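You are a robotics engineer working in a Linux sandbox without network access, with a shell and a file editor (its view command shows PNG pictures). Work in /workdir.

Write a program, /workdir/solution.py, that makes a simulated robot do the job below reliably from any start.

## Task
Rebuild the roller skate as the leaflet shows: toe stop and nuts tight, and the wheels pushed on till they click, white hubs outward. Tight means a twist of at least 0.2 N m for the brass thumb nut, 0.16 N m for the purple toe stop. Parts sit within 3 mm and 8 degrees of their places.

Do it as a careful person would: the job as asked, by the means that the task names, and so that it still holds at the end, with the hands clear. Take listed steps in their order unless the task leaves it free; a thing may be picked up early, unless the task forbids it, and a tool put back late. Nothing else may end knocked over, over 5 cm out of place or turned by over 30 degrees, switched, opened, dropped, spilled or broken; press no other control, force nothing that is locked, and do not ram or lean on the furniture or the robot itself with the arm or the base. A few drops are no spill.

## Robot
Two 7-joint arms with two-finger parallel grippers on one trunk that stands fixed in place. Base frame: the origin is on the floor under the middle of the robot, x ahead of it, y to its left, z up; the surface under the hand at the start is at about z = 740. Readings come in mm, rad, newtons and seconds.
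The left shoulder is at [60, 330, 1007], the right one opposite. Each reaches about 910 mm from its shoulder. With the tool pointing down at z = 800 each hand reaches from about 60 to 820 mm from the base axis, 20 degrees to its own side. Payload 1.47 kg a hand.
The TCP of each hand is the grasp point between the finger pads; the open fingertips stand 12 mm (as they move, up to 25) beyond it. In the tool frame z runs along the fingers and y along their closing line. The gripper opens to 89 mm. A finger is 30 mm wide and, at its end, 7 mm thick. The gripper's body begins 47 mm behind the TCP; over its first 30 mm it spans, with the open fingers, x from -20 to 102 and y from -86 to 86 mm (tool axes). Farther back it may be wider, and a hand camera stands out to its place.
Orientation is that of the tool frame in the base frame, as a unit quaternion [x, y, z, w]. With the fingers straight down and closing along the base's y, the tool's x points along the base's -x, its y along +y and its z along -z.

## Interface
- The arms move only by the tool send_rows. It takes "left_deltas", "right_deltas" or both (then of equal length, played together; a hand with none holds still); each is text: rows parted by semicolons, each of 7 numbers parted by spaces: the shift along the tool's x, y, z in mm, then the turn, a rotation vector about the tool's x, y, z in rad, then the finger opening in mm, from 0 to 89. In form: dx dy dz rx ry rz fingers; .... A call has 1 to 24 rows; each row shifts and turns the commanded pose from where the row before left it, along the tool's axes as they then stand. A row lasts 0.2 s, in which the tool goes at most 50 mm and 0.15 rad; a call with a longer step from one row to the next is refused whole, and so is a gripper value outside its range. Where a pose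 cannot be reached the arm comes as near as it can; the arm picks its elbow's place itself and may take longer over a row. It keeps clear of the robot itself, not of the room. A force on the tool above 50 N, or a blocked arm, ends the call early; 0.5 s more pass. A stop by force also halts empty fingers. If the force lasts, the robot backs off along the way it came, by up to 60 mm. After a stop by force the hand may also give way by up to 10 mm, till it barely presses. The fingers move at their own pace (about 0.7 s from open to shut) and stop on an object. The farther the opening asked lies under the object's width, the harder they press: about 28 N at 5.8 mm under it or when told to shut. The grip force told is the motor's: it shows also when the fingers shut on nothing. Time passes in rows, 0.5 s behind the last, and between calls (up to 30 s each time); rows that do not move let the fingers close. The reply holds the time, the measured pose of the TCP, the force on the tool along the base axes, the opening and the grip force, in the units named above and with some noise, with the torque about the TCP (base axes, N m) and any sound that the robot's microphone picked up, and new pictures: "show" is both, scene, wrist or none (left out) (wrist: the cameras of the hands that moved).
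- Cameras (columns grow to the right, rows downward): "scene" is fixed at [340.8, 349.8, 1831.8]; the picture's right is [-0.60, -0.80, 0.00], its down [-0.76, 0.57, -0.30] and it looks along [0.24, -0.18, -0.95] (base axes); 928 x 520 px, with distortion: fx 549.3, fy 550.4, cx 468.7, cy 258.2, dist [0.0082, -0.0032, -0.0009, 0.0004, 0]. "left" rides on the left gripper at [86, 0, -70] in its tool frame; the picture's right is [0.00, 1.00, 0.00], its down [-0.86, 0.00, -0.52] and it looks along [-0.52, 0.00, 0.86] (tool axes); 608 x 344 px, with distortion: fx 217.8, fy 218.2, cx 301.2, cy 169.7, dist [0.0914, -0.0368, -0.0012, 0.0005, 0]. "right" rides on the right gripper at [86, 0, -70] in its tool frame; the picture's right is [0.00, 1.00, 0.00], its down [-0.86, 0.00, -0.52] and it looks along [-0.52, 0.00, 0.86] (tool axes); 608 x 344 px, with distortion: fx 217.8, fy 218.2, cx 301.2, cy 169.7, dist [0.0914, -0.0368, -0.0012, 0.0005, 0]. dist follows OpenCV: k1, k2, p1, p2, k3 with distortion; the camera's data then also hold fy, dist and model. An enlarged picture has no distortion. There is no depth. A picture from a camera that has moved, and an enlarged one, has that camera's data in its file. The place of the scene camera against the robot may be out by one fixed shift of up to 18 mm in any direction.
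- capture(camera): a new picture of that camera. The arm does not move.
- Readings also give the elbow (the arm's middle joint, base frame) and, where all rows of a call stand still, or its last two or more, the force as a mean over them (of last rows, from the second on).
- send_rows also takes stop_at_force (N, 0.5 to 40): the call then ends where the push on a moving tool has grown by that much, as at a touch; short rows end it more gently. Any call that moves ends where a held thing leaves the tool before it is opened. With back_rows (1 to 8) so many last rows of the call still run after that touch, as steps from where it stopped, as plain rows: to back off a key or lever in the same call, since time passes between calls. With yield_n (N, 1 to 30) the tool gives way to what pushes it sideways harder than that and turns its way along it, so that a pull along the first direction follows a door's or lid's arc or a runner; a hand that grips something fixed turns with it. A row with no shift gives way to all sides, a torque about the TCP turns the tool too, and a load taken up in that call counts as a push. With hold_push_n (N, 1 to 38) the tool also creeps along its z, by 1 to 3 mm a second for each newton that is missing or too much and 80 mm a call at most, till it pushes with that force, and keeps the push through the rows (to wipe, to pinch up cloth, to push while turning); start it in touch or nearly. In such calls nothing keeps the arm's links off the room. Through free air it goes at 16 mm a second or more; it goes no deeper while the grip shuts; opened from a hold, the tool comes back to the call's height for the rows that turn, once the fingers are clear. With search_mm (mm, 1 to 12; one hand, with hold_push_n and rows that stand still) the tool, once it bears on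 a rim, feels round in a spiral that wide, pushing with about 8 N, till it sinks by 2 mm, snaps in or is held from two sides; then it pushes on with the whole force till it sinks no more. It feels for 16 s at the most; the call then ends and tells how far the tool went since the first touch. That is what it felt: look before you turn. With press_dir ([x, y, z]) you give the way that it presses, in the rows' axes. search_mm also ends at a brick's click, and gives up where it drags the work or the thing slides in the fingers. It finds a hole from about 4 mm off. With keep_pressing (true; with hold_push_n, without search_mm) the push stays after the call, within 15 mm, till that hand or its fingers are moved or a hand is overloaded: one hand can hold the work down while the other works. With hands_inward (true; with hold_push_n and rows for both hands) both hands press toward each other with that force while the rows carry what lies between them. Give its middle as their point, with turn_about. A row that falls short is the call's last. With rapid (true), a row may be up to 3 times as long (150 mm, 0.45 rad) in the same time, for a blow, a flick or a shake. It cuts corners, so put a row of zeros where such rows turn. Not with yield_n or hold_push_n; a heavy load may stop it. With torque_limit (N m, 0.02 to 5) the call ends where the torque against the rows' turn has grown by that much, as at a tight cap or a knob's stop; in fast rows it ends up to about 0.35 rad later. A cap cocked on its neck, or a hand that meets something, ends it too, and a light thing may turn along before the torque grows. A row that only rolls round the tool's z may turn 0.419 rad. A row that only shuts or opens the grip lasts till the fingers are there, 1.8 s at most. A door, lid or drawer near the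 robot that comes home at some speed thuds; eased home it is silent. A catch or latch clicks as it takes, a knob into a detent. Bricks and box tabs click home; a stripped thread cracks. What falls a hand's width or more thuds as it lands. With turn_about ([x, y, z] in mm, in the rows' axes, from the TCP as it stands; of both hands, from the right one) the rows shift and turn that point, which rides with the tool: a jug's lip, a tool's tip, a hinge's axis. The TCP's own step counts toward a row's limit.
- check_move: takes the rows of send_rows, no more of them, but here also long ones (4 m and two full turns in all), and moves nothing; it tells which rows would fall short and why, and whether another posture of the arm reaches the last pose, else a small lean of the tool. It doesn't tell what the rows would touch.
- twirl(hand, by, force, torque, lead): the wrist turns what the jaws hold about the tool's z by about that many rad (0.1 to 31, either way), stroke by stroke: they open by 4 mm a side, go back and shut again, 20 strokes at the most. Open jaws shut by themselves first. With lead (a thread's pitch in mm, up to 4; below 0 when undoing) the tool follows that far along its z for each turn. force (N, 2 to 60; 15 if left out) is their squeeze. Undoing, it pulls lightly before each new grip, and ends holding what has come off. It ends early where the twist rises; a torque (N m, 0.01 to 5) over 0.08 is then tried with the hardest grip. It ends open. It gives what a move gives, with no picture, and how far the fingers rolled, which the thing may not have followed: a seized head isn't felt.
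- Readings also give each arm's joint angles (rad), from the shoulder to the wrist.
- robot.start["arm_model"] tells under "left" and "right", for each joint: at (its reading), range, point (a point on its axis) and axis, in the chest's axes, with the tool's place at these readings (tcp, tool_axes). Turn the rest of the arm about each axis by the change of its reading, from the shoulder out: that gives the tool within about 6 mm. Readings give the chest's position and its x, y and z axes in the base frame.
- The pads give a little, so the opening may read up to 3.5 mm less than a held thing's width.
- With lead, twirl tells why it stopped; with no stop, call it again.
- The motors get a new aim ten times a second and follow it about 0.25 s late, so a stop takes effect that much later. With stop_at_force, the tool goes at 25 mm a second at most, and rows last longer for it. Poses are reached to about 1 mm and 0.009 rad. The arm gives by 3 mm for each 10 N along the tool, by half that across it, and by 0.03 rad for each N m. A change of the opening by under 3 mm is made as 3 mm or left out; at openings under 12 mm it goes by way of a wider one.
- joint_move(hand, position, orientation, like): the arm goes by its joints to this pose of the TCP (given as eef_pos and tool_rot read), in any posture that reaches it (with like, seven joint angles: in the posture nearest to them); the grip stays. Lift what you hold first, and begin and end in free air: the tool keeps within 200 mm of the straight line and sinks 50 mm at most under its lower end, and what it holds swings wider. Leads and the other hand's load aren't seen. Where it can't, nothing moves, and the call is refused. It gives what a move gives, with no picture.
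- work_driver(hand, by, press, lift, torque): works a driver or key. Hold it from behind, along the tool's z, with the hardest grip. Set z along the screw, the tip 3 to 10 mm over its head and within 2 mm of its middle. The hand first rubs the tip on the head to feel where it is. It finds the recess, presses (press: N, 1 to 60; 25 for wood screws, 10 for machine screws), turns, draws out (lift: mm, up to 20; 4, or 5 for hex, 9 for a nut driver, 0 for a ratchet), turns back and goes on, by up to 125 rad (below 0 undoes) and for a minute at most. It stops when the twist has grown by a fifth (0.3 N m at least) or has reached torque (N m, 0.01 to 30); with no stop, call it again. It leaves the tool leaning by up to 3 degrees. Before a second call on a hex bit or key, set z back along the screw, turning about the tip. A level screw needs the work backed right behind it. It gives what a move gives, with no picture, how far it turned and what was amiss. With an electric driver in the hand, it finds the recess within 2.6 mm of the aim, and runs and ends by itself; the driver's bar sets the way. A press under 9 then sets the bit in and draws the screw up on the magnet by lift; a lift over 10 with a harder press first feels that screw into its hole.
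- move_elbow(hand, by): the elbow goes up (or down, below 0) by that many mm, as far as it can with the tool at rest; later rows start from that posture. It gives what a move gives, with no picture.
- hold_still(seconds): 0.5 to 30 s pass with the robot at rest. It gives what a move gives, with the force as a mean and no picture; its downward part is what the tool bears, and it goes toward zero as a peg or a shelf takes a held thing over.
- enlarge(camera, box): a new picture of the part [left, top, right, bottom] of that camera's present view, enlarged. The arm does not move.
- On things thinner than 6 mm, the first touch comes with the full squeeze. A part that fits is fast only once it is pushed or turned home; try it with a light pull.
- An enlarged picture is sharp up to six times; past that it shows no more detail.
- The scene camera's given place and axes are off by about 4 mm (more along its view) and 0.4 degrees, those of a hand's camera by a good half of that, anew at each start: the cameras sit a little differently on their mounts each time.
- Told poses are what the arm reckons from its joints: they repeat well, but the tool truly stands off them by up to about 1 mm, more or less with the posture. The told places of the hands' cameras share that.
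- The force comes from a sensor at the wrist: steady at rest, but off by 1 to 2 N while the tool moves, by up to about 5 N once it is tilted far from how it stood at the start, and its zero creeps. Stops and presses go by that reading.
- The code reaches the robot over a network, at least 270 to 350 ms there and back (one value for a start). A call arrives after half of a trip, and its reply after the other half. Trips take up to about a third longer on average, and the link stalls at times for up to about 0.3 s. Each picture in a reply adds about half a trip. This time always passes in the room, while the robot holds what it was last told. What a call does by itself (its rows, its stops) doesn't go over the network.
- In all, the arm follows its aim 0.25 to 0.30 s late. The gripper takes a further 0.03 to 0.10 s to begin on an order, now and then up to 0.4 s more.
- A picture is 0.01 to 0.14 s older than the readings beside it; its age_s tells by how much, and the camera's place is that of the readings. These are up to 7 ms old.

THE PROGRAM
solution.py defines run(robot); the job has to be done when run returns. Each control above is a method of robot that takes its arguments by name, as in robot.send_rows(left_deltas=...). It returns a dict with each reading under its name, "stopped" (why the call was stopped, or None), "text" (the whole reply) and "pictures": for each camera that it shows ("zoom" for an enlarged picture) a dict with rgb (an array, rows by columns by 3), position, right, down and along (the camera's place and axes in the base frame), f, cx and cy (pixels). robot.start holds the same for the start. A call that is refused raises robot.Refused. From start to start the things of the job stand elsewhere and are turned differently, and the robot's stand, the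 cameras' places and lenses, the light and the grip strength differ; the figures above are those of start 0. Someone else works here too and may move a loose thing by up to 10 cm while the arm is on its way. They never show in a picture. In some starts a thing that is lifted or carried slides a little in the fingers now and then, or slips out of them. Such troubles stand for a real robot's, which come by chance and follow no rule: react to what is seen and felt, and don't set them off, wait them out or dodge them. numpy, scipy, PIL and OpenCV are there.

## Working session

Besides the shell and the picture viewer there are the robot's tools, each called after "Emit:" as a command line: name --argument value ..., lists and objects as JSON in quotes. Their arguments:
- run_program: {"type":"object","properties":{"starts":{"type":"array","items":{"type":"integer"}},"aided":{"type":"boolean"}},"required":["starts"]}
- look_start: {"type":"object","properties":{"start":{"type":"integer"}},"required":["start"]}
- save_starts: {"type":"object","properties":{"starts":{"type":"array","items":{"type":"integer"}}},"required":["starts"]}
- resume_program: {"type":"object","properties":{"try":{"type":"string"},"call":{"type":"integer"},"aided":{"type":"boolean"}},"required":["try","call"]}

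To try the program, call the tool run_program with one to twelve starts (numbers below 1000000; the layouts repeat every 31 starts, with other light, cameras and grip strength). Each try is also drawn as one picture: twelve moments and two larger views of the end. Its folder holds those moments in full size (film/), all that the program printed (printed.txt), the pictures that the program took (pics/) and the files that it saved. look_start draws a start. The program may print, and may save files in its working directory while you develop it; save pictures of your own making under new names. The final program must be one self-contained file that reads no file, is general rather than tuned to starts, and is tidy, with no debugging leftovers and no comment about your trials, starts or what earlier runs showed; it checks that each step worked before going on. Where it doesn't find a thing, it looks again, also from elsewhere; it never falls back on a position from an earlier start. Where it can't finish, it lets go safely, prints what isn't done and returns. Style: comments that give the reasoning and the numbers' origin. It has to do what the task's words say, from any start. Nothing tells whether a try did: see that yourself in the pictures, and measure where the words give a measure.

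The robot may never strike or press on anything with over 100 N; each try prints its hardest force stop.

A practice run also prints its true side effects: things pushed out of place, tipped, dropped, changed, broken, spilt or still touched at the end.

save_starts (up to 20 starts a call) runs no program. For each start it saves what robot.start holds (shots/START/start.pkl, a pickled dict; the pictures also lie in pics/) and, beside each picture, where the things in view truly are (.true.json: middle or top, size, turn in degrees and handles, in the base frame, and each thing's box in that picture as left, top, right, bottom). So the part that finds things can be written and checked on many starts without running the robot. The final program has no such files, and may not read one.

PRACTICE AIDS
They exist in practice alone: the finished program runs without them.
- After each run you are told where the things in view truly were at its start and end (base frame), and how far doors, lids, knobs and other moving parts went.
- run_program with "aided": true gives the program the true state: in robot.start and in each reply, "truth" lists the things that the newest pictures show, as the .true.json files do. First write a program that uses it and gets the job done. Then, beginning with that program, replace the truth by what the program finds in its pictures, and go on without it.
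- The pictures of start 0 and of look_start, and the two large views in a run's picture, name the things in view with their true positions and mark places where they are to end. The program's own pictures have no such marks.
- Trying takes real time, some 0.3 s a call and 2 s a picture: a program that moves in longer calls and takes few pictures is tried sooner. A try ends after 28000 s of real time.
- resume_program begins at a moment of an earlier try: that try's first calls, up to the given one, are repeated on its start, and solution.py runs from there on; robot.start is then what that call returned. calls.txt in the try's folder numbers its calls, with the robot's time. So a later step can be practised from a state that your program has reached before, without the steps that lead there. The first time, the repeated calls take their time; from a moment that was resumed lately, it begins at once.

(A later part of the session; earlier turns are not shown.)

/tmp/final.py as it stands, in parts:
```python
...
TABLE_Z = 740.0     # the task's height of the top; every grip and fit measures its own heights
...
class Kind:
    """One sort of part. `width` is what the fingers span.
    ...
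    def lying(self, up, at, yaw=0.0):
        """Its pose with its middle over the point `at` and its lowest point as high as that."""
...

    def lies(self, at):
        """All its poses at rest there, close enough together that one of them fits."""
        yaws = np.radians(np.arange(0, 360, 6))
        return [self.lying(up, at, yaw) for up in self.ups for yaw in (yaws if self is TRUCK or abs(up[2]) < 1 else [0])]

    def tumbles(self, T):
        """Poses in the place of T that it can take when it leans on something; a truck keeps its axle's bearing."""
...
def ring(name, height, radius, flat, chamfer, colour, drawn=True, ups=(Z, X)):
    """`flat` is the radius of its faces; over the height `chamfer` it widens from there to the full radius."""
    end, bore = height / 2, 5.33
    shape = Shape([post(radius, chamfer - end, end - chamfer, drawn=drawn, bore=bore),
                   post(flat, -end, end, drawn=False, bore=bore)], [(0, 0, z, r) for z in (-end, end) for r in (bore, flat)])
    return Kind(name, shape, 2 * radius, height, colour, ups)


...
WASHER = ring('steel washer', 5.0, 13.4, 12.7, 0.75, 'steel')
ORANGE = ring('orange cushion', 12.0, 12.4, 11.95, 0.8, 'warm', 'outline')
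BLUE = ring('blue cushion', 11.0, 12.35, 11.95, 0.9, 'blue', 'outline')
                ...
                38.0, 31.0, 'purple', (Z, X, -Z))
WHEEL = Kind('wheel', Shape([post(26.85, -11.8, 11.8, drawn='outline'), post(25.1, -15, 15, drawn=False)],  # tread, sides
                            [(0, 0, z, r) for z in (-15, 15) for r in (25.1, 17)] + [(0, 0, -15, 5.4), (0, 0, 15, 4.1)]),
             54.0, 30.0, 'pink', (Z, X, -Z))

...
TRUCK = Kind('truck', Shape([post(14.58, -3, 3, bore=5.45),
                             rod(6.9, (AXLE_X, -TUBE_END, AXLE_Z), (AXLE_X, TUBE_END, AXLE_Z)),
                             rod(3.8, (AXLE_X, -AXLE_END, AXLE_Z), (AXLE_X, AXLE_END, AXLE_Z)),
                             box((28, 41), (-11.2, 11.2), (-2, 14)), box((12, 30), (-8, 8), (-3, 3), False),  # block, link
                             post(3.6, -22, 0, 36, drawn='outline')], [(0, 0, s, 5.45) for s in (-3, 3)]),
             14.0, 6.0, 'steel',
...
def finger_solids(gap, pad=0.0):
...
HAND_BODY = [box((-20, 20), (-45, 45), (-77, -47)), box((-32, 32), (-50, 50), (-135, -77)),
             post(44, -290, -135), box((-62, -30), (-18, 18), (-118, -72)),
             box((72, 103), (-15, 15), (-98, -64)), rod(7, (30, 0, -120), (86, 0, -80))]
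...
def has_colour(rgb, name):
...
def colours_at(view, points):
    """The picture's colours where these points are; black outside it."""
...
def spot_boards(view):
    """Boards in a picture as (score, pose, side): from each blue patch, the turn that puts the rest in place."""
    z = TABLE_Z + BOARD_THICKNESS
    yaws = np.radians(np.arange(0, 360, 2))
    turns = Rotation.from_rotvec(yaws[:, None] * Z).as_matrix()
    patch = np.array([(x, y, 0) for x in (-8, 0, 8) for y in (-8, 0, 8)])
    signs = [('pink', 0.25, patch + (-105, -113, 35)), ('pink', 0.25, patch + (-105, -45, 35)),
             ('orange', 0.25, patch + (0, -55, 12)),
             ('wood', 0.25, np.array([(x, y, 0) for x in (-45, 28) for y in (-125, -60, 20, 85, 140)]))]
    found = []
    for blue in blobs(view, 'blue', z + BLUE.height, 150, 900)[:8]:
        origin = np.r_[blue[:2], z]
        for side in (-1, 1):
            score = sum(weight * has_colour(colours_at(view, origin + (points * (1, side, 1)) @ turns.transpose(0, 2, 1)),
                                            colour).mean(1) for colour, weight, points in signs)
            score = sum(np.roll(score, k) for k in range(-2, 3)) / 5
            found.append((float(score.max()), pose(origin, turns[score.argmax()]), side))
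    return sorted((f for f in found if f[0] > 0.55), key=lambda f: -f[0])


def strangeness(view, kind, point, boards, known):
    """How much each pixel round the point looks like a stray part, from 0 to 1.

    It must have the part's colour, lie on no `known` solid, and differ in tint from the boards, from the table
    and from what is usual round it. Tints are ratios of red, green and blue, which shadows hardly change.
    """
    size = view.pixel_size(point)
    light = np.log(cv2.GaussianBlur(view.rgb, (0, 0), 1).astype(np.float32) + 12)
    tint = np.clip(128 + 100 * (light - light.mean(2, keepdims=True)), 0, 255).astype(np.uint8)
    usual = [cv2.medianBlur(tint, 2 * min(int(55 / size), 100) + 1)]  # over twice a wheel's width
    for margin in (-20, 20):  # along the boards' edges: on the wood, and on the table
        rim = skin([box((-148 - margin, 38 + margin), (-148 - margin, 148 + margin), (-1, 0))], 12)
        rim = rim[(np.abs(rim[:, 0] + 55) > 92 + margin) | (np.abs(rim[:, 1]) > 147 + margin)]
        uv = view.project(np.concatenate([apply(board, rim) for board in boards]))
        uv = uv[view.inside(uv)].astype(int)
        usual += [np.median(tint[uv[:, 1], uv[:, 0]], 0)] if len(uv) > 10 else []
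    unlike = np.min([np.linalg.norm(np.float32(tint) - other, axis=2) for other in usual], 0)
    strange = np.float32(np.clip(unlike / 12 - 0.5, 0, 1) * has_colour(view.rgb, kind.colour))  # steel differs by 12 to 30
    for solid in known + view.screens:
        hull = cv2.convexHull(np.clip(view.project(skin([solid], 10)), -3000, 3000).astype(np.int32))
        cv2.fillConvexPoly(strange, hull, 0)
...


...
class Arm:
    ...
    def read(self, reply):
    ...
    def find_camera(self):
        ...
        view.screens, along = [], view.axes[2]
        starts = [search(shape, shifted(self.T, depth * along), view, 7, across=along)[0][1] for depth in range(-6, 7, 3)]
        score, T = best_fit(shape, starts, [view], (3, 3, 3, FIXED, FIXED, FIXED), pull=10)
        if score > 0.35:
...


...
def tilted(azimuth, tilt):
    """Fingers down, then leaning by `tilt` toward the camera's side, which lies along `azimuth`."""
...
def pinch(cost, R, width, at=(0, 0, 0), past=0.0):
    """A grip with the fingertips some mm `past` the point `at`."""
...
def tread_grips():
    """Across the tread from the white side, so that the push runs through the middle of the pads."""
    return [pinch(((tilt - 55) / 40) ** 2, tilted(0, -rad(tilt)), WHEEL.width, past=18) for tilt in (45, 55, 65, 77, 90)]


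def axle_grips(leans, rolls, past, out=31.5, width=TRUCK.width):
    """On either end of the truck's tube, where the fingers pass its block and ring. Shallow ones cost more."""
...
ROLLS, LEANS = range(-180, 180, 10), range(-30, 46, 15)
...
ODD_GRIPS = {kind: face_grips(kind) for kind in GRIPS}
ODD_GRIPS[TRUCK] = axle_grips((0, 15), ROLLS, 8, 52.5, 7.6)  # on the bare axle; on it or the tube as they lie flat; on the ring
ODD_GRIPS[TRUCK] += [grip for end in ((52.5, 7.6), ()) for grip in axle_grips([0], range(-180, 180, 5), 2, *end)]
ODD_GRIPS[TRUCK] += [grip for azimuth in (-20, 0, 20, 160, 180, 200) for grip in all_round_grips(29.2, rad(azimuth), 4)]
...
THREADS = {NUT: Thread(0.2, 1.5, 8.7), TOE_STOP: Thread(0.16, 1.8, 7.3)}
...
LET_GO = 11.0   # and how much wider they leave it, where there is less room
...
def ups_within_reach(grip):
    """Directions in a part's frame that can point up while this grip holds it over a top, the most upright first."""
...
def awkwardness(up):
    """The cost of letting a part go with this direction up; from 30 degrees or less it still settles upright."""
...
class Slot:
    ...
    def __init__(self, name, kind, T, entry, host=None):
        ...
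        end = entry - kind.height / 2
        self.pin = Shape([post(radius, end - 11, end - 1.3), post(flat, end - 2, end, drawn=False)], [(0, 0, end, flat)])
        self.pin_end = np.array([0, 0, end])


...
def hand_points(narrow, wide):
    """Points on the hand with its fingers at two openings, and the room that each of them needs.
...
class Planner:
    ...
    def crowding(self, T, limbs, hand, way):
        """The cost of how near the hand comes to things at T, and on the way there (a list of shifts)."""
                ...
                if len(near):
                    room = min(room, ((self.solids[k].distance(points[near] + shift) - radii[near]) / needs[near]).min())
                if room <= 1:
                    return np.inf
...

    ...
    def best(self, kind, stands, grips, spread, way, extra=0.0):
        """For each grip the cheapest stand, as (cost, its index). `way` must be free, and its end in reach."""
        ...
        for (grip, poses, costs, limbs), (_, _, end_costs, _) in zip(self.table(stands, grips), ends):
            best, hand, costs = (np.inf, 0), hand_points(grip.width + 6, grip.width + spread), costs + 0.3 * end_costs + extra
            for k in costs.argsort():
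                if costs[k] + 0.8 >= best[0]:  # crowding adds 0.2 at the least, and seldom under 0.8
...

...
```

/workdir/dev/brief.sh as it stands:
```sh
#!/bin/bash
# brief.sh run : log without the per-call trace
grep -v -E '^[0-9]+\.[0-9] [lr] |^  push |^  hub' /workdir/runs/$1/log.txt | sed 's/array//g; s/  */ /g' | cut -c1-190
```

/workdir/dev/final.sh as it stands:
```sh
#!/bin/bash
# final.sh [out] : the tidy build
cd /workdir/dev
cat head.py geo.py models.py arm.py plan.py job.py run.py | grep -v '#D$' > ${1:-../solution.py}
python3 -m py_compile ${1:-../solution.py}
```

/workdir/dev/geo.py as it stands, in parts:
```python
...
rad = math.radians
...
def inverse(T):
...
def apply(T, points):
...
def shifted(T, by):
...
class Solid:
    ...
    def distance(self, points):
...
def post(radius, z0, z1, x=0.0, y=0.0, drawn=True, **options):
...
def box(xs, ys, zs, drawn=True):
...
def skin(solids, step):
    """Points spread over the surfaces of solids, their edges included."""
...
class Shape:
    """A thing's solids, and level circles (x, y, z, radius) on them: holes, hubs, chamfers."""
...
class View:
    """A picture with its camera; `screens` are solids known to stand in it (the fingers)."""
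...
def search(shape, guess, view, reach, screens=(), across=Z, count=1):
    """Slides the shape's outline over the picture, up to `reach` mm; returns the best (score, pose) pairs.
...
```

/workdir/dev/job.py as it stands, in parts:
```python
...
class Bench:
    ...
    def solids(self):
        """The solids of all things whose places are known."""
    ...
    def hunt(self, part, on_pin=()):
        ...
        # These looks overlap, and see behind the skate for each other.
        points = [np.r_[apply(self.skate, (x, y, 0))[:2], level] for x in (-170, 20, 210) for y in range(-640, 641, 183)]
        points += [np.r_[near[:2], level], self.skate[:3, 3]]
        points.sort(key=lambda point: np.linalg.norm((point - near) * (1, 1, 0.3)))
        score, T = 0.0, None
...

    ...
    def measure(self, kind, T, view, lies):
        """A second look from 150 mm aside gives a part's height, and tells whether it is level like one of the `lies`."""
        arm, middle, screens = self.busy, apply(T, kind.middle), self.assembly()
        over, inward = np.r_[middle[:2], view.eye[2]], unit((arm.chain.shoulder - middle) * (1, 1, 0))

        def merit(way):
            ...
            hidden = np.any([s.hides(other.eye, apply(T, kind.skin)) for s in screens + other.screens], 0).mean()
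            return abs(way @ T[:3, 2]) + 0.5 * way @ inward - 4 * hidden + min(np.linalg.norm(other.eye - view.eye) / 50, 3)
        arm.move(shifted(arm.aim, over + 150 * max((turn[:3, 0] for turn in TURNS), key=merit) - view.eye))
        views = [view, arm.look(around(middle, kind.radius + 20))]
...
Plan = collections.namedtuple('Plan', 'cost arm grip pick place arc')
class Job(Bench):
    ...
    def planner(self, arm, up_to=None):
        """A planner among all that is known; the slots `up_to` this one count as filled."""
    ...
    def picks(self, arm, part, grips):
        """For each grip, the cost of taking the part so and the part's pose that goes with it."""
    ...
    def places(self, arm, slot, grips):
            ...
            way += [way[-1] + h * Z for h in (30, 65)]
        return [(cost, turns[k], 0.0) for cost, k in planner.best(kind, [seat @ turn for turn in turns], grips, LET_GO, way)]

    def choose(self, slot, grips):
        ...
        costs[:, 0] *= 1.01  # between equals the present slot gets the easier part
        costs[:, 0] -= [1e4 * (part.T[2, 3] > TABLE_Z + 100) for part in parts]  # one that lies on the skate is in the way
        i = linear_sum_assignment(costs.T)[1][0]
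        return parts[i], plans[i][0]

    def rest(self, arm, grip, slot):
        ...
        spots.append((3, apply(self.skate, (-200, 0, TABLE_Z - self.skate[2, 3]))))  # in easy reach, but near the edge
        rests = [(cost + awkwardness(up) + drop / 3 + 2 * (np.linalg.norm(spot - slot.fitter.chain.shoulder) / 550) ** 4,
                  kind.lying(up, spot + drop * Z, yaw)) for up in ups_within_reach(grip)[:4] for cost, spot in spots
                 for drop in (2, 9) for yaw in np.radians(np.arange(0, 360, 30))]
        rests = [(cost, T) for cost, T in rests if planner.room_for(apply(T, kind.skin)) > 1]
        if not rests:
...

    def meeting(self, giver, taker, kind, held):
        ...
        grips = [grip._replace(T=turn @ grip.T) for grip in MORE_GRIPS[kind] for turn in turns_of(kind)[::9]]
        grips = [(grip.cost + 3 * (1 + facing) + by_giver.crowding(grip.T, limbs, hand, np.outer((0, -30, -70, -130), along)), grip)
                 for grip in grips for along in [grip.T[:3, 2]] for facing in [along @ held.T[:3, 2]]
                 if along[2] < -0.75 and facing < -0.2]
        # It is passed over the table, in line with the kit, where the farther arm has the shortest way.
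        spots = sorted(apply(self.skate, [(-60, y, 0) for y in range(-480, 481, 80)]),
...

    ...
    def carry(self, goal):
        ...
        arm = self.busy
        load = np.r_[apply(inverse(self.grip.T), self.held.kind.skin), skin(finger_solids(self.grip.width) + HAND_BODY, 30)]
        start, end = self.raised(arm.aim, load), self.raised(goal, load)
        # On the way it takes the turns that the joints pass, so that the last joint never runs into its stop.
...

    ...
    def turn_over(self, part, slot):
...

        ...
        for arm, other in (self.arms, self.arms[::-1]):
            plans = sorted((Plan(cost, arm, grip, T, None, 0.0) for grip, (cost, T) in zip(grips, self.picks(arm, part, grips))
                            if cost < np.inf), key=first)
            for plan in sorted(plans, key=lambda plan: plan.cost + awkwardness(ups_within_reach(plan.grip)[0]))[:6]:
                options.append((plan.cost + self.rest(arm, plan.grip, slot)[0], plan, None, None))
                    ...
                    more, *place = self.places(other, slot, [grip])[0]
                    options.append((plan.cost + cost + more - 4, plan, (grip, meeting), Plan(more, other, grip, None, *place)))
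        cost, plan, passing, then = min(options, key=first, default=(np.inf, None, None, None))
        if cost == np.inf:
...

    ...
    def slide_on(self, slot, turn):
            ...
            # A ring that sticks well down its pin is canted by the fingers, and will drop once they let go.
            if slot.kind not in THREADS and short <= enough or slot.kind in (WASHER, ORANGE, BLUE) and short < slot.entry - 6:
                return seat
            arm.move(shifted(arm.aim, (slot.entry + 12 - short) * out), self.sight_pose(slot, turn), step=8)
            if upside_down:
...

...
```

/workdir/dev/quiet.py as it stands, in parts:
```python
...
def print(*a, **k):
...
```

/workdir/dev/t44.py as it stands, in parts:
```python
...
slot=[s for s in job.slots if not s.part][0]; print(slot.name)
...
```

```bash
cd /workdir/dev; mkdir -p bak6; cp geo.py models.py arm.py plan.py job.py harness.py bak6/; python3 - <<'E'
def rep(f, pairs):
    s=open(f).read()
    for a,b in pairs:
        assert s.count(a)==1,(f,a,s.count(a))
        s=s.replace(a,b)
    open(f,'w').write(s)
rep('models.py',[
("""        return [self.lying(up, at, yaw) for up in self.ups for yaw in (yaws if self is TRUCK or abs(up[2]) < 1 else [0])]
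""","""        return [self.lying(up, at, yaw) for up in self.ups
                for yaw in (yaws if self is TRUCK or abs(up[2]) < 1 else [0])]
"""),
("""                   post(flat, -end, end, drawn=False, bore=bore)], [(0, 0, z, r) for z in (-end, end) for r in (bore, flat)])
""","""                   post(flat, -end, end, drawn=False, bore=bore)],
                  [(0, 0, z, r) for z in (-end, end) for r in (bore, flat)])
"""),
("""WHEEL = Kind('wheel', Shape([post(26.85, -11.8, 11.8, drawn='outline'), post(25.1, -15, 15, drawn=False)],  # tread, sides
                            [(0, 0, z, r) for z in (-15, 15) for r in (25.1, 17)] + [(0, 0, -15, 5.4), (0, 0, 15, 4.1)]),
""","""WHEEL = Kind('wheel', Shape([post(26.85, -11.8, 11.8, drawn='outline'),  # tread, then the rounded sides
                             post(25.1, -15, 15, drawn=False)],
                            [(0, 0, z, r) for z in (-15, 15) for r in (25.1, 17)]  # the sides' rims, hubs and bore
                            + [(0, 0, -15, 5.4), (0, 0, 15, 4.1)]),
"""),
("""                             box((28, 41), (-11.2, 11.2), (-2, 14)), box((12, 30), (-8, 8), (-3, 3), False),  # block, link
""","""                             box((28, 41), (-11.2, 11.2), (-2, 14)),  # block, link to the ring, pivot
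                             box((12, 30), (-8, 8), (-3, 3), False),
"""),
("""            score = sum(weight * has_colour(colours_at(view, origin + (points * (1, side, 1)) @ turns.transpose(0, 2, 1)),
                                            colour).mean(1) for colour, weight, points in signs)
""","""            placing = (turns * (1, side, 1)).transpose(0, 2, 1)
            score = np.mean([has_colour(colours_at(view, origin + points @ placing), colour).mean(1)
                             for colour, points in signs], 0)
"""),
("""    signs = [('pink', 0.25, patch + (-105, -113, 35)), ('pink', 0.25, patch + (-105, -45, 35)),
             ('orange', 0.25, patch + (0, -55, 12)),
             ('wood', 0.25, np.array([(x, y, 0) for x in (-45, 28) for y in (-125, -60, 20, 85, 140)]))]
""","""    signs = [('pink', patch + (-105, -113, 35)), ('pink', patch + (-105, -45, 35)), ('orange', patch + (0, -55, 12)),
             ('wood', np.array([(x, y, 0) for x in (-45, 28) for y in (-125, -60, 20, 85, 140)]))]
"""),
("""    strange = np.float32(np.clip(unlike / 12 - 0.5, 0, 1) * has_colour(view.rgb, kind.colour))  # steel differs by 12 to 30
""","""    unlike = np.clip(unlike / 12 - 0.5, 0, 1)  # steel, the faintest, differs by 12 to 30
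    strange = np.float32(unlike * has_colour(view.rgb, kind.colour))
"""),
])
rep('arm.py',[
("""        starts = [search(shape, shifted(self.T, depth * along), view, 7, across=along)[0][1] for depth in range(-6, 7, 3)]
""","""        starts = [T for depth in range(-6, 7, 3)
                  for _, T in search(shape, shifted(self.T, depth * along), view, 7, across=along)]
"""),
])
rep('plan.py',[
("""    return [pinch(((tilt - 55) / 40) ** 2, tilted(0, -rad(tilt)), WHEEL.width, past=18) for tilt in (45, 55, 65, 77, 90)]
""","""    return [pinch(((tilt - 55) / 40) ** 2, tilted(0, -rad(tilt)), WHEEL.width, past=18)
            for tilt in (45, 55, 65, 77, 90)]
"""),
("""ODD_GRIPS[TRUCK] = axle_grips((0, 15), ROLLS, 8, 52.5, 7.6)  # on the bare axle; on it or the tube as they lie flat; on the ring
""","""# A truck also by its bare axle; by the very tips, where axle or tube lie flat on the top; and by its ring.
ODD_GRIPS[TRUCK] = axle_grips((0, 15), ROLLS, 8, 52.5, 7.6)
"""),
("""        self.pin = Shape([post(radius, end - 11, end - 1.3), post(flat, end - 2, end, drawn=False)], [(0, 0, end, flat)])
""","""        self.pin = Shape([post(radius, end - 11, end - 1.3), post(flat, end - 2, end, drawn=False)],
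                         [(0, 0, end, flat)])
"""),
("""                    room = min(room, ((self.solids[k].distance(points[near] + shift) - radii[near]) / needs[near]).min())
""","""                    gaps = self.solids[k].distance(points[near] + shift) - radii[near]
                    room = min(room, (gaps / needs[near]).min())
"""),
("""            best, hand, costs = (np.inf, 0), hand_points(grip.width + 6, grip.width + spread), costs + 0.3 * end_costs + extra
""","""            best, hand = (np.inf, 0), hand_points(grip.width + 6, grip.width + spread)
            costs = costs + 0.3 * end_costs + extra
"""),
])
rep('job.py',[
("""        points = [np.r_[apply(self.skate, (x, y, 0))[:2], level] for x in (-170, 20, 210) for y in range(-640, 641, 183)]
""","""        points = [np.r_[apply(self.skate, (x, y, 0))[:2], level]
                  for x in (-170, 20, 210) for y in range(-640, 641, 183)]
"""),
('''        """A second look from 150 mm aside gives a part's height, and tells whether it is level like one of the `lies`."""
''','''        """A second look from 150 mm aside gives a part's height, and tells if it is level like one of the `lies`."""
'''),
("""            return abs(way @ T[:3, 2]) + 0.5 * way @ inward - 4 * hidden + min(np.linalg.norm(other.eye - view.eye) / 50, 3)
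""","""            apart = min(np.linalg.norm(other.eye - view.eye) / 50, 3)
            return abs(way @ T[:3, 2]) + 0.5 * way @ inward - 4 * hidden + apart
"""),
("""        return [(cost, turns[k], 0.0) for cost, k in planner.best(kind, [seat @ turn for turn in turns], grips, LET_GO, way)]
""","""        found = planner.best(kind, [seat @ turn for turn in turns], grips, LET_GO, way)
        return [(cost, turns[k], 0.0) for cost, k in found]
"""),
("""        costs[:, 0] -= [1e4 * (part.T[2, 3] > TABLE_Z + 100) for part in parts]  # one that lies on the skate is in the way
""","""        costs[:, 0] -= [1e4 * (part.T[2, 3] > TABLE_Z + 100) for part in parts]  # one lying on the skate goes first
"""),
("""        rests = [(cost + awkwardness(up) + drop / 3 + 2 * (np.linalg.norm(spot - slot.fitter.chain.shoulder) / 550) ** 4,
                  kind.lying(up, spot + drop * Z, yaw)) for up in ups_within_reach(grip)[:4] for cost, spot in spots
                 for drop in (2, 9) for yaw in np.radians(np.arange(0, 360, 30))]
""","""        shoulder = slot.fitter.chain.shoulder
        rests = [(cost + awkwardness(up) + drop / 3 + 2 * (np.linalg.norm(spot - shoulder) / 550) ** 4,
                  kind.lying(up, spot + drop * Z, yaw)) for up in ups_within_reach(grip)[:4] for cost, spot in spots
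                 for drop in (2, 9) for yaw in np.radians(np.arange(0, 360, 30))]
"""),
("""        grips = [(grip.cost + 3 * (1 + facing) + by_giver.crowding(grip.T, limbs, hand, np.outer((0, -30, -70, -130), along)), grip)
                 for grip in grips for along in [grip.T[:3, 2]] for facing in [along @ held.T[:3, 2]]
                 if along[2] < -0.75 and facing < -0.2]
""","""        grips = [(grip.cost + 3 * (1 + grip.T[:3, 2] @ held.T[:3, 2])
                  + by_giver.crowding(grip.T, limbs, hand, np.outer((0, -30, -70, -130), grip.T[:3, 2])), grip)
                 for grip in grips if grip.T[2, 2] < -0.75 and grip.T[:3, 2] @ held.T[:3, 2] < -0.2]
"""),
("""        load = np.r_[apply(inverse(self.grip.T), self.held.kind.skin), skin(finger_solids(self.grip.width) + HAND_BODY, 30)]
""","""        hand = skin(finger_solids(self.grip.width) + HAND_BODY, 30)
        load = np.r_[apply(inverse(self.grip.T), self.held.kind.skin), hand]
"""),
("""            plans = sorted((Plan(cost, arm, grip, T, None, 0.0) for grip, (cost, T) in zip(grips, self.picks(arm, part, grips))
                            if cost < np.inf), key=first)
""","""            picks = zip(grips, self.picks(arm, part, grips))
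            plans = sorted((Plan(cost, arm, grip, T, None, 0.0) for grip, (cost, T) in picks if cost < np.inf),
                           key=first)
"""),
("""                    options.append((plan.cost + cost + more - 4, plan, (grip, meeting), Plan(more, other, grip, None, *place)))
""","""                    then = Plan(more, other, grip, None, *place)  # fitting it at once saves another pick
                    options.append((plan.cost + cost + more - 4, plan, (grip, meeting), then))
"""),
("""            if slot.kind not in THREADS and short <= enough or slot.kind in (WASHER, ORANGE, BLUE) and short < slot.entry - 6:
                return seat
""","""            will_drop = slot.kind in (WASHER, ORANGE, BLUE) and short < slot.entry - 6
            if will_drop or slot.kind not in THREADS and short <= enough:
                return seat
"""),
])
open('head.py','w').write('''"""Rebuilds the roller skate in the leaflet's order: toe stop, washers, orange cushions, trucks, blue cushions,
washers, thumb nuts, wheels.

Things are measured by fitting the edges of simple models to the hand cameras' pictures. Each part is looked at
again just before it is gripped, is sighted together with its pin, slid on by feel, and checked in a picture once the
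hand has let go. Threads are tightened against the wrist's torque reading; wheels are pushed till they click.
A part that has been moved or has slipped out is searched for, and turned over if it lies the wrong way.
"""
''')
E
./final.sh /tmp/final.py; awk 'length>120 {print FNR": "length": "$0}' /tmp/final.py
cat > t45.py <<'E'
exec(open('/workdir/dev/off.py').read())
new=spot_boards
ns={}; exec(''.join(open(f'/workdir/dev/bak6/{n}.py').read() for n in 'geo models'.split()),ns)
for st in (0,5,19):
    s=pickle.load(open(f'/workdir/shots/{st}/start.pkl','rb'))
    for p in s['pictures'].values():
        a,b=new(View(p)),ns['spot_boards'](ns['View'](p))
        print(len(a),len(b),all(abs(x[0]-y[0])<1e-6 and np.allclose(x[1],y[1]) and x[2]==y[2] for x,y in zip(a,b)))
E
python3 t45.py; python3 t44.py | head -8; ./mk.sh main ""
```

```text
2 2 True
2 2 True
2 2 True
2 2 True
1 1 True
0 0 True
1 1 True
2 2 True
1 1 True
rear brass thumb nut
0 [-0. -0. -1.] [np.float64(3.9), inf]
  direct 10.1 right False 2.3
== turn over brass thumb nut: left cost 13.80 w 26.0 z [-0.  0. -1.] [ 657.54   30.23 1033.26] 
    4.7
0 [1. 0. 0.] [np.float64(4.2), inf]
  direct 10.1 right False 2.8
== turn over brass thumb nut: left cost 16.95 w 26.0 z [ 0.15  0.08 -0.98]  
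```

Emit:
run_program --starts '[13,48,49]'

```text
start 13: the program ran to its end; ended at 1567 s after 730 calls; force stops 0; side effects: none; picture: runs/043_start13/film.png
truly, at the start (base frame, mm): steel washer middle [695.0, 264.0, 760.0], turned -95.0 degrees; orange cushion middle [700.0, 319.0, 756.0], turned -95.0 degrees; blue cushion middle [705.0, 374.0, 755.0], turned -95.0 degrees; steel washer middle [709.0, 428.0, 760.0], turned -95.0 degrees; skate truck middle [607.0, 450.0, 773.0], turned -5.0 degrees; steel washer middle [749.0, -12.0, 760.0], turned -85.0 degrees; orange cushion middle [754.0, -67.0, 756.0], turned -85.0 degrees; blue cushion middle [759.0, -121.0, 755.0], turned -85.0 degrees; steel washer middle [763.0, -176.0, 760.0], turned -85.0 degrees; skate truck middle [661.0, -199.0, 773.0], turned 5.0 degrees; pink wheel middle [590.0, 270.0, 780.0], turned -72.0 degrees; pink wheel middle [596.0, 337.0, 780.0], turned -72.0 degrees; brass thumb nut middle [714.0, 486.0, 755.0], turned -95.0 degrees; pink wheel middle [644.0, -18.0, 780.0], turned -107.0 degrees; pink wheel middle [650.0, -86.0, 780.0], turned -107.0 degrees; brass thumb nut middle [769.0, -234.0, 755.0], turned -85.0 degrees
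truly, at the end (base frame, mm): steel washer middle [760.0, 110.0, 912.0], turned -59.0 degrees; orange cushion middle [760.0, 110.0, 921.0], turned -58.0 degrees; blue cushion middle [760.0, 111.0, 938.0], turned -37.0 degrees; steel washer middle [760.0, 110.0, 946.0], turned -49.0 degrees; skate truck middle [663.0, 109.0, 926.0], turned 180.0 degrees; steel washer middle [676.0, 110.0, 946.0], turned -101.0 degrees; orange cushion middle [675.0, 110.0, 921.0], turned -89.0 degrees; blue cushion middle [676.0, 110.0, 938.0], turned -132.0 degrees; steel washer middle [676.0, 109.0, 912.0], turned -20.0 degrees; skate truck middle [773.0, 110.0, 926.0], turned 1.0 degrees; pink wheel middle [783.0, 162.0, 942.0], turned -179.0 degrees; pink wheel middle [652.0, 58.0, 942.0], turned 180.0 degrees; brass thumb nut middle [760.0, 110.0, 954.0], turned -5.0 degrees; pink wheel middle [785.0, 59.0, 942.0], turned 1.0 degrees; pink wheel middle [653.0, 161.0, 942.0], turned 0.0 degrees; brass thumb nut middle [676.0, 110.0, 954.0], turned 46.0 degrees
rear left wheel: the wheel slipped out of the fingers; trying again
front right wheel: the wheel slipped out of the fingers; trying again
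Done: the skate is rebuilt.

start 48: the program ran to its end; ended at 1587 s after 781 calls; force stops 0; side effects: none; picture: runs/043_start48/film.png
truly, at the start (base frame, mm): steel washer middle [664.0, 295.0, 760.0], turned -90.0 degrees; orange cushion middle [665.0, 350.0, 756.0], turned -90.0 degrees; blue cushion middle [665.0, 405.0, 755.0], turned -90.0 degrees; steel washer middle [665.0, 460.0, 760.0], turned -90.0 degrees; skate truck middle [561.0, 474.0, 773.0], turned 0.0 degrees; steel washer middle [647.0, -60.0, 760.0], turned -78.0 degrees; orange cushion middle [658.0, -113.0, 756.0], turned -78.0 degrees; blue cushion middle [669.0, -167.0, 755.0], turned -78.0 degrees; steel washer middle [680.0, -221.0, 760.0], turned -78.0 degrees; skate truck middle [580.0, -255.0, 773.0], turned 12.0 degrees; pink wheel middle [559.0, 293.0, 780.0], turned -68.0 degrees; pink wheel middle [560.0, 361.0, 780.0], turned -68.0 degrees; brass thumb nut middle [665.0, 518.0, 755.0], turned -90.0 degrees; pink wheel middle [543.0, -78.0, 780.0], turned -149.0 degrees; pink wheel middle [557.0, -144.0, 780.0], turned -149.0 degrees; brass thumb nut middle [691.0, -278.0, 755.0], turned -78.0 degrees
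truly, at the end (base frame, mm): steel washer middle [760.0, 109.0, 912.0], turned -164.0 degrees; orange cushion middle [760.0, 110.0, 921.0], turned -54.0 degrees; blue cushion middle [760.0, 111.0, 938.0], turned -34.0 degrees; steel washer middle [760.0, 110.0, 946.0], turned -51.0 degrees; skate truck middle [663.0, 109.0, 926.0], turned 180.0 degrees; steel washer middle [676.0, 109.0, 946.0], turned -32.0 degrees; orange cushion middle [675.0, 110.0, 921.0], turned -40.0 degrees; blue cushion middle [676.0, 109.0, 938.0], turned -12.0 degrees; steel washer middle [675.0, 110.0, 912.0], turned 6.0 degrees; skate truck middle [773.0, 111.0, 926.0], turned 0.0 degrees; pink wheel middle [652.0, 161.0, 942.0], turned 180.0 degrees; pink wheel middle [784.0, 162.0, 942.0], turned 180.0 degrees; brass thumb nut middle [760.0, 110.0, 954.0], turned 13.0 degrees; pink wheel middle [652.0, 58.0, 942.0], turned 0.0 degrees; pink wheel middle [784.0, 59.0, 942.0], turned 0.0 degrees; brass thumb nut middle [676.0, 110.0, 954.0], turned 55.0 degrees
Done: the skate is rebuilt.

start 49: the program ran to its end; ended at 1589 s after 799 calls; force stops 0; side effects: none; picture: runs/043_start49/film.png
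truly, at the start (base frame, mm): steel washer middle [692.0, 283.0, 760.0], turned -81.0 degrees; orange cushion middle [683.0, 337.0, 756.0], turned -81.0 degrees; blue cushion middle [674.0, 392.0, 755.0], turned -81.0 degrees; steel washer middle [666.0, 446.0, 760.0], turned -81.0 degrees; skate truck middle [561.0, 443.0, 773.0], turned 9.0 degrees; steel washer middle [716.0, -122.0, 760.0], turned -93.0 degrees; orange cushion middle [713.0, -177.0, 756.0], turned -93.0 degrees; blue cushion middle [711.0, -232.0, 755.0], turned -93.0 degrees; steel washer middle [708.0, -286.0, 760.0], turned -93.0 degrees; skate truck middle [604.0, -295.0, 773.0], turned -3.0 degrees; pink wheel middle [588.0, 264.0, 780.0], turned -58.0 degrees; pink wheel middle [578.0, 331.0, 780.0], turned -59.0 degrees; brass thumb nut middle [657.0, 503.0, 755.0], turned -81.0 degrees; pink wheel middle [611.0, -114.0, 780.0], turned -115.0 degrees; pink wheel middle [608.0, -182.0, 780.0], turned -115.0 degrees; brass thumb nut middle [705.0, -344.0, 755.0], turned -93.0 degrees
truly, at the end (base frame, mm): steel washer middle [759.0, 110.0, 912.0], turned -54.0 degrees; orange cushion middle [760.0, 110.0, 921.0], turned -52.0 degrees; blue cushion middle [760.0, 110.0, 938.0], turned -32.0 degrees; steel washer middle [760.0, 110.0, 946.0], turned -45.0 degrees; skate truck middle [773.0, 111.0, 926.0], turned -1.0 degrees; steel washer middle [677.0, 110.0, 946.0], turned -31.0 degrees; orange cushion middle [675.0, 109.0, 921.0], turned -21.0 degrees; blue cushion middle [677.0, 110.0, 938.0], turned -136.0 degrees; steel washer middle [675.0, 110.0, 912.0], turned 0.0 degrees; skate truck middle [664.0, 110.0, 926.0], turned -179.0 degrees; pink wheel middle [651.0, 161.0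, 942.0], turned -179.0 degrees; pink wheel middle [785.0, 162.0, 942.0], turned 179.0 degrees; brass thumb nut middle [760.0, 110.0, 954.0], turned 11.0 degrees; pink wheel middle [784.0, 59.0, 942.0], turned -1.0 degrees; pink wheel middle [654.0, 58.0, 942.0], turned 1.0 degrees; brass thumb nut middle [676.0, 110.0, 954.0], turned -38.0 degrees
front brass thumb nut: the brass thumb nut slides over the thread, so it is upside down; trying again
== turn over brass thumb nut: right cost 6.47 w 26.0 z [-0.  0. -1.] [ 661.09   30.85 1030.18] fit
Done: the skate is rebuilt.
```

```bash
cd /workdir/dev; ./brief.sh 043_start49 | sed -n '/== front brass/,/== rear left wheel/p' | head -150
```

```text
== front brass thumb nut: right cost 6.61 from [ 707.77 -344.72 756.62] z [ 0.35 0.54 -0.77] -> [ 0.11 0.63 -0.77] arc 90
 pick brass thumb nut 0.69 (([ 706.73, -345.14, 757.58]), ([-1.05, -0.42, 0.96]), ([ 0., 0., -0.]))
 held 0.58 [ 0.1 -0.31 0.05] [-0. 0.03 0. ] slid 0.68 [-0.46 -0.24 -3.79] [-0.16 1.39 0.01]
 host 0.83 [-1.08 -1.16 1.32] pin 0.86 [-0.01 -0.07 0. ]
 felt 3.49 [0.42 0.64 3.49]
front brass thumb nut: the brass thumb nut slides over the thread, so it is upside down; trying again
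 lay down right 58.12 [520.62 109.95 762.52] [-0.97 0. -0.26]
 wide brass thumb nut [520.62 109.95 755. ] [[453.0, 70.0, 746.0], [452.0, 46.0, 746.0], [493.0, 127.0, 746.0], [451.0, 94.0, 746.0], [429.0, 38.0, 746.0], [430.0, 63.0, 746.0]]
 stray 0.36 [429.38 56.3 752.59] [ 1. -0. -0.02]
 two looks 0.24 [431.46 61.32 761.12] [1. 0. 0.] leaning 0.31 [435.34 53.72 760.85] [-0.89 -0.01 0.45]
 air 7.1
 room 7.1 True
 stray 0.44 [427.66 56.31 752.77] [-0.95 0. 0.31]
 two looks 0.25 [426.02 56.1 737.6 ] [ 1. -0. -0.] leaning 0.23 [424.18 55.91 738.52] [-0.95 0. 0.32]
 air -15.2
 room -15.2 True
 stray 0.85 [492.06 127.19 748.83] [0.03 0.01 1. ]
 two looks 0.69 [492.05 127.66 745.9 ] [-0. -0. -1.] leaning 0.66 [492.14 127.69 745.6 ] [-0.03 -0.02 1. ]
 air 0.4
 room 0.0 True
== turn over brass thumb nut: right cost 6.47 w 26.0 z [-0. 0. -1.] [ 661.09 30.85 1030.18] fit
 pick brass thumb nut 0.7 (([490.61, 125.53, 742.58]), ([-1.41, -2.15, -2.93]), ([ 0., 0., -0.]))
 held 0.41 [ 0.3 0.29 -0.01] [-0.14 -0.59 0. ] slid 0.58 [1.62 0.54 1.33] [-0.18 -0.71 -0.01]
 handed 26.8 [ 1.1 -0.4 0.6] [-1.2 -0.4 -0.4] [-0.39 0.32 0.27]
 held 0.54 [-1.08 -0.24 -0.02] [-0.06 -0.02 -0. ] slid 0.65 [-1.12 0.83 -2.99] [ 1.58 0.78 -0.01]
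 host 0.74 [-2.14 1.11 0.51] pin 0.71 [ 0. -0.07 0. ]
 felt 4.27 [-0.88 1.71 4.27]
 stroke 8.7 False 140 [-0.34 0.15 4.37] F [ 1.3 -0.4 -8.7] 26.8
 top -1.88
 stroke 8.12 False 140 [-0.19 -0.34 8.07] F [3.6 1. 1.7] 26.8
 stroke 7.53 False 140 [-0.25 -0.38 7.57] F [2.3 0.8 2. ] 26.8
 stroke 6.95 False 140 [-0.21 -0.34 7.27] F [3.5 0.6 1.6] 26.4
 stroke 6.36 False 140 [-0.2 -0.07 5.97] F [2.9 1.2 1.6] 25.6
 stroke 5.78 False 141 [ 0.07 -0.54 5.77] F [3.2 0.3 1.7] 26.0
 stroke 5.19 False 140 [-0.16 -0.23 5.67] F [2.5 0.8 3.6] 26.0
 stroke 4.61 False 140 [ 0.08 -0.38 4.28] F [2.4 0.6 1.7] 26.4
 top 0.02
 stroke 4.04 False 140 [-0.32 -0.06 3.57] F [2.6 0.4 1.7] 26.8
 stroke 3.46 False 140 [-0.48 -0.02 3.07] F [1. 0.4 1.9] 26.8
 stroke 2.88 False 140 [-0.26 0.18 2.48] F [ 3.9 -0.8 1. ] 26.8
 stroke 2.29 False 140 [-0.1 -0.22 1.26] F [2.1 0.1 1.8] 26.8
 stroke 1.71 False 141 [-0.12 -0.07 1.07] F [3. 0.5 1.4] 26.4
 stroke 1.12 False 140 [-0.28 -0.23 -0.03] F [ 3. -0.4 2.5] 25.6
 stroke 0.54 False 140 [-0.48 0.16 -0.53] F [2. 0.4 2.7] 26.0
 top 0.27
 stroke 0.22 True 61 [-0.11 0.02 -0.53] F [1.2 0.2 1.2] 25.6
 step 1 0.238 [ 3.2 0. -0.4] 26.8
 step 2 0.223 [ 1.7 -0.6 -0.5] 26.8
 step 3 0.196 [-1.4 1.2 -0.7] 26.8
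 step 4 0.088 [-3.6 1.1 1.9] 26.8
 step 5 0.047 [-0.9 0.1 2.9] 26.8
 step 6 0.114 [ 2.5 -0.1 -0.4] 26.8
 step 7 -0.032 [ 0.6 -0.2 -0.3] 26.4
 step 8 -0.003 [ 1.1 -0.1 -0.5] 26.0
 tightened 0.24 drift -0.016 8
 step 1 0.141 [ 1.7 -0.1 0. ] 26.8
 step 2 0.078 [-2.5 1.9 0.1] 26.8
 step 3 -0.05 [ 0.3 -0.1 0. ] 26.4
 step 4 -0.018 [ 1.7 -0.5 0. ] 26.0
 step 5 0.106 [ 1.3 -1.3 -0.3] 25.6
 step 6 0.215 [ 1.9 -0.3 -0.3] 26.0
 step 7 0.27 [-0.3 2.1 0.1] 26.0
 step 8 0.325 [1. 0.1 0.2] 26.4
 tightened 0.32 drift 0.004 8
 seated 0.54 [-0.65 -2.72 0.84] [-0.57 1.44 0. ]
CHECKPOINT 699
== rear left wheel: left cost 3.46 from [581.04 333.08 781.04] z [ 0.2 -0.19 -0.96] -> [ 0.49 -0.24 -0.84] arc 0
```

Emit:
save_starts --starts '[49]'

```text
shots/49: start.pkl, pics/000_scene.true.json, pics/000_right.true.json, pics/000_left.true.json
```

```bash
cd /workdir/runs; python3 - <<'E'
import glob,re
for f in sorted(glob.glob('03[2-9]*/log.txt')+glob.glob('04*/log.txt')):
    cur=None
    for l in open(f):
        if l.startswith('== ') and 'turn' not in l:
            if cur: print(cur)
            cur=f[:11]+' '+l[3:28] if ('nut' in l or 'toe' in l) else None; n=0
        elif cur:
            l=l.strip().replace('array','')
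            if l.startswith('held'):
                m=re.match(r'held ([\d.]+) .*slid ([\d.]+) \[(.*?)\]',l); cur+=f' | held {m[1]} slid {m[2]} z {m[3].split()[2]}'
            if l.startswith('host'): cur+=' host z '+re.search(r'\[(.*?)\]',l)[1].split()[2]
            if l.startswith('felt'): cur+=' felt '+l.split()[1]
            if l.startswith('top') and n==0: cur+=' top '+l.split()[1]; n=1
            if l.startswith('tightened'): cur+=' T'+l.split()[1]
    if cur: print(cur)
E
```

```text
032_start10 toe stop: left cost 7.63  | held 0.31 slid 0.72 z -5.68 host z 0.55 felt 4.81 T0.044 T0.041 T0.272
032_start10 rear brass thumb nut: lef | held 0.6 slid 0.68 z 1.76 host z 1.24 felt 7.66 T0.024 T0.05 T0.272
032_start10 front brass thumb nut: ri | held 0.52 slid 0.62 z 1.82 host z 2.21 felt 8.11 T0.226 T0.269 T0.373
032_start11 toe stop: left cost 4.18  | held 0.69 slid 0.71 z -0.41 host z 0.09 felt 5.47 T0.347
032_start12 toe stop: left cost 4.44  | held 0.57 slid 0.61 z 0.28 host z 0.86 felt 2.86 T0.74
032_start12 rear brass thumb nut: lef | held 0.52 slid 0.62 z 1.75 host z 1.35 felt 6.86 T0.277
032_start12 front brass thumb nut: ri
032_start12 front brass thumb nut: ri | held 0.56 slid 0.61 z 1.02 host z 0.13 felt 7.42 T0.246 T0.23 T0.331
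032_start13 toe stop: left cost 4.50  | held 0.34 slid 0.66 z -6.09 host z -0.06 felt 4.22 T0.68
032_start13 rear brass thumb nut: lef | held 0.61 slid 0.63 z 0.56 host z 0.74 felt 7.08 T0.274
032_start13 front brass thumb nut: ri | held 0.67 slid 0.67 z -0.28 host z 0.21 felt 9.23 T0.146 T0.23 T0.413
032_start14 toe stop: left cost 9.50  | held 0.58 slid 0.64 z -0.47 host z 1.94 felt 2.14 T0.044 T0.051 T0.049 T0.058 T0.045 T0.055 T0.061 T0.073 T0.069 T0.045 T0.037 T0.059 T0.055 T0.427
032_start14 rear brass thumb nut: lef | held 0.63 slid 0.67 z 0.95 host z 1.16 felt 6.75 T0.344
032_start14 front brass thumb nut: ri | held 0.64 slid 0.65 z 0.62 host z -0.86 felt 9.48 T0.237 T0.18 T0.303
032_start15 toe stop: left cost 7.63  | held 0.67 slid 0.71 z 0.69 host z 0.73 felt 4.85 T0.683
032_start15 rear brass thumb nut: lef | held 0.62 slid 0.67 z 1. host z 1.41 felt 8.92 T0.027 T0.039 T0.17 T0.236 T0.226 T0.342
032_start15 front brass thumb nut: ri | held 0.66 slid 0.67 z 0.04 host z 0.3 felt 9.28 T0.031 T0.02 T0.04 T0.041 T0.005 T0.182 T0.293
033_start16 toe stop: left cost 4.41  | held 0.68 slid 0.7 z -0.52 host z 0.29 felt 5.24 top -1.7 T0.475
033_start16 rear brass thumb nut: lef | held 0.67 slid 0.68 z 0.54 host z 1.01 felt 10.17 top -0.7 T0.328
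033_start16 front brass thumb nut: ri | held 0.68 slid 0.69 z 0.36 host z 0.74 felt 9.12 top -1.52 T0.278
034_start17 toe stop: left cost 4.65  | held 0.68 slid 0.69 z 0.05 | held 0.65 slid 0.67 z -0.65 host z 0.1 felt 4.57 top -3.02 T0.775
034_start18 toe stop: left cost 9.04 
040_start10 rear brass thumb nut: lef
040_start10 rear brass thumb nut: lef | held 0.51 slid 0.6 z 1.65 host z 1.45 felt -3.27 top -9.97
040_start10 rear brass thumb nut: lef | held 0.56 slid 0.63 z 1.6 host z 1.65 felt -2.06 top -10.2
040_start10 rear brass thumb nut: lef | held 0.54 slid 0.6 z 1.47 host z 1.66 felt -2.51 top -10.24
040_start10 rear brass thumb nut: rig | held 0.55 slid 0.63 z 1.54 host z 2.13 felt 8.33 top -0.66 T0.03 T0.057 T0.032 T0.046 T0.034 T0.07 T0.055 T0.002 T0.025
041_start10 rear brass thumb nut: lef
041_start10 rear brass thumb nut: lef | held 0.53 slid 0.62 z -1.98 host z 1.55 felt -3.13
041_start10 rear brass thumb nut: rig | held 0.61 slid 0.63 z -0.86 host z 2.17 felt 6.38 top -2.7 T0.34
041_start10 front brass thumb nut: le | held 0.54 slid 0.62 z -2.52 host z 0.46 felt -2.12
041_start10 front brass thumb nut: le
041_start10 front brass thumb nut: le | held 0.58 slid 0.64 z -1.79 host z 0.63 felt 6.78 top -1.15 T0.046 T0.357
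042_start11 toe stop: left cost 4.18  | held 0.69 slid 0.72 z -0.47 host z 0.14 felt 5.48 top -1.48 T0.299
042_start11 rear brass thumb nut: lef
042_start11 rear brass thumb nut: lef
042_start11 rear brass thumb nut: lef | held 0.64 slid 0.69 z 1.88 host z 1.66 felt 7.11 top -0.56 T0.327
042_start11 front brass thumb nut: ri
042_start11 front brass thumb nut: ri | held 0.53 slid 0.62 z -2.72 host z 0.62 felt 8.79 top -0.0 T0.174 T0.185 T0.341
043_start13 toe stop: left cost 4.49  | held 0.62 slid 0.68 z -0.69 host z -0.22 felt 5.19 top -1.82 T0.772
043_start13 rear brass thumb nut: lef | held 0.59 slid 0.64 z 1.1 host z 0.61 felt 6.9 top -2.24 T0.323
043_start13 front brass thumb nut: ri | held 0.58 slid 0.59 z -4.15 host z 0.52 felt 8.76 top -1.09 T0.32
043_start48 toe stop: left cost 4.61  | held 0.64 slid 0.66 z 0.14 host z -0.32 felt 4.82 top -2.39 T0.584
043_start48 rear brass thumb nut: lef | held 0.58 slid 0.65 z -3.18 host z 0.59 felt 7.96 top -1.58 T0.146 T0.279
043_start48 front brass thumb nut: ri | held 0.66 slid 0.64 z -3.09 host z 0.12 felt 9.87 top -1.69 T0.243 T0.269 T0.297
043_start49 toe stop: left cost 9.15  | held 0.7 slid 0.71 z 0.05 host z 0.19 felt 4.73 top -3.04 T0.685
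043_start49 rear brass thumb nut: lef | held 0.6 slid 0.64 z 1.18 host z 0.74 felt 9.41 top -2.35 T0.244 T0.322
043_start49 front brass thumb nut: ri | held 0.58 slid 0.68 z -3.79 host z 1.32 felt 3.49 | held 0.41 slid 0.58 z 1.33 | held 0.54 slid 0.65 z -2.99 host z 0.51 felt 4.27 top -1.88 T0.24 T0.32
```

```bash
cd /workdir/dev; for r in 043_start13 043_start48 043_start49 042_start11; do ./brief.sh $r | sed -n '/== toe stop/,/CHECK/p' | grep -E "stroke|top|step|tight|seated" | cut -c1-90 | sed -n '2,4p;8,30p'; echo; done; grep -h "heard" ../runs/04[23]*/log.txt | sed 's/.*heard/heard/' | sort | uniq -c
```

```text
 pick toe stop 0.72 (([555.91, 34.3 , 755.38]), ([ 0.56, 0.85, -0.21]), ([-0., 0., -0.]))
 stroke 7.3 False 180 [-1.38 -0.19 4.56] F [-3.6 -0.8 -2.8] 37.3
 top -1.82
 stroke 3.7 False 180 [-1.75 -0.29 3.5 ] F [-3.5 0.1 5.1] 37.6
 stroke 2.79 False 180 [-1.52 -0.27 2.7 ] F [-4.8 1.2 5.9] 37.6
 stroke 1.89 False 180 [-1.84 -0.25 1.9 ] F [-3.3 1. 5.9] 37.6
 stroke 0.99 True 166 [-1.59 -0.39 1.31] F [2.4 1.5 0.6] 37.6
 step 1 0.233 [ 0.2 -1.2 -0.1] 38.0
 step 2 0.233 [ 0. -0.8 -0.2] 38.0
 step 3 0.27 [-2.5 -0.1 0.3] 38.0
 step 4 0.267 [2.2 1.2 0. ] 38.0
 step 5 0.757 [ 0. -1.7 0. ] 38.0
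 tightened 0.772 drift -0.015 5
 seated 0.68 [ 0.51 0.04 -0.56] [0.12 0.64 0. ]

 pick toe stop 0.7 (([514.98, 41.89, 755.32]), ([ 0.17, 0.85, -0.26]), ([-0., 0., -0.]))
 stroke 7.3 False 180 [-0.83 -0.26 4.29] F [-2.9 -1.5 -3.3] 37.5
 top -2.39
 stroke 3.69 False 181 [-1.53 -0.25 3.51] F [-2.4 0.5 4.7] 37.5
 stroke 2.79 False 181 [-1.19 -0.05 2.7 ] F [ 0.2 -0.2 3.8] 37.5
 stroke 1.89 False 181 [-1.08 -0.23 1.92] F [-2.9 1.5 4.3] 37.3
 stroke 0.98 True 167 [-1.76 -0.32 0.8 ] F [ 1.2 -0.1 0.8] 37.3
 step 1 0.273 [ 0. -1. 0.] 38.0
 step 2 0.267 [2.6 0.5 0. ] 38.0
 step 3 0.277 [-1.8 1.6 0.3] 38.0
 step 4 0.268 [-0.7 0. -0.1] 38.0
 step 5 0.589 [-0.9 -1.8 0.2] 37.5
 tightened 0.584 drift 0.005 5
 seated 0.6 [-1.19 -1.06 -0.76] [-0.13 0.6 -0. ]

 pick toe stop 0.76 (([575.08, 129.37, 756.31]), ([-0.8 , -0.28, 0.73]), ([-0., -0., -0.])
 stroke 7.3 False 80 [-0.47 -0.61 4.34] F [-2.1 -0.8 -5.8] 37.6
 top -3.04
 stroke 5.7 False 80 [-0.69 -1.04 5.13] F [-6.8 -0.7 2.9] 37.6
 stroke 5.3 False 80 [-0.78 -0.8 4.62] F [-4.7 -0.3 2.8] 37.6
 stroke 4.9 False 80 [-0.54 -0.28 4.64] F [-4.7 -0.1 3.7] 37.6
 stroke 4.5 False 80 [-0.59 -0.64 3.55] F [-3.1 -0.2 1.6] 37.6
 top 0.89
 stroke 4.99 False 80 [-0.77 -0.73 5.06] F [-6.3 2. 4. ] 37.6
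 stroke 4.59 False 80 [-0.61 -0.93 5.08] F [-4.5 -0.9 3. ] 37.6
 stroke 4.19 False 80 [-0.47 -1.24 4.56] F [-4.6 -1.1 3.2] 37.6
 stroke 3.79 False 81 [-0.7 -0.98 4.25] F [-3.3 0.9 3.6] 37.6
 stroke 3.38 False 81 [-0.8 -0.9 3.58] F [-3. -0.3 3.8] 38.0
 stroke 2.98 False 81 [-0.61 -1.4 2.99] F [-2.8 -0.9 2.6] 37.2
 stroke 2.58 False 81 [-0.62 -1.27 2.28] F [-3.5 -0.7 4.5] 38.0
 top 0.84
 stroke 3.01 False 80 [-0.52 -0.44 3.25] F [ 0.2 -0.7 2.9] 37.2
 stroke 2.61 False 80 [-0.83 0.25 3.01] F [-2. 1.5 3.5] 38.0
 stroke 2.22 True 80 [-0.88 0.02 2.12] F [-0.6 -0.2 1.2] 37.6
 step 1 0.222 [-0.4 -1.1 0.3] 38.0
 step 2 0.221 [-0.3 -0.8 0.6] 38.0
 step 3 0.286 [-2. 0.4 0.5] 38.0
 step 4 0.232 [-0.5 -0.5 0.4] 38.0
 step 5 0.743 [-0.3 -2. 0.5] 38.0
 tightened 0.685 drift 0.059 5
 seated 0.69 [0.82 1.23 0.63] [-1.12 -1.1 -0. ]

 pick toe stop 0.73 (([574.24, 14.23, 755.13]), ([-0.18, -3.14, -0.41]), ([-0., 0., 0.]))
 stroke 7.3 False 180 [-0.42 0.78 4.78] F [-2.6 2.9 -4. ] 38.1
 top -1.48
 stroke 3.7 False 180 [-1.09 0.87 3.54] F [-6. 3.1 4.5] 38.1
 stroke 2.8 False 180 [-1.21 0.96 2.85] F [-5.5 3.1 4.6] 38.1
 stroke 1.9 False 180 [-0.81 0.73 1.84] F [-4.8 3. 4.9] 38.1
 stroke 1.0 True 167 [-0.89 0.65 0.84] F [ 0.4 -0.8 0.3] 38.1
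 step 1 0.259 [ 0.6 -1. 0.4] 37.5
 step 2 0.299 [ 0.7 -1.6 -0.1] 37.5
 step 3 0.294 [-1.9 0.8 0.1] 37.5
 step 4 0.301 [ 0.4 -0.9 0.3] 37.5
 tightened 0.299 drift 0.002 4
 seated 0.68 [-1.59 0.99 -0.43] [0.4 0.67 0. ]

     16 heard: snap
```

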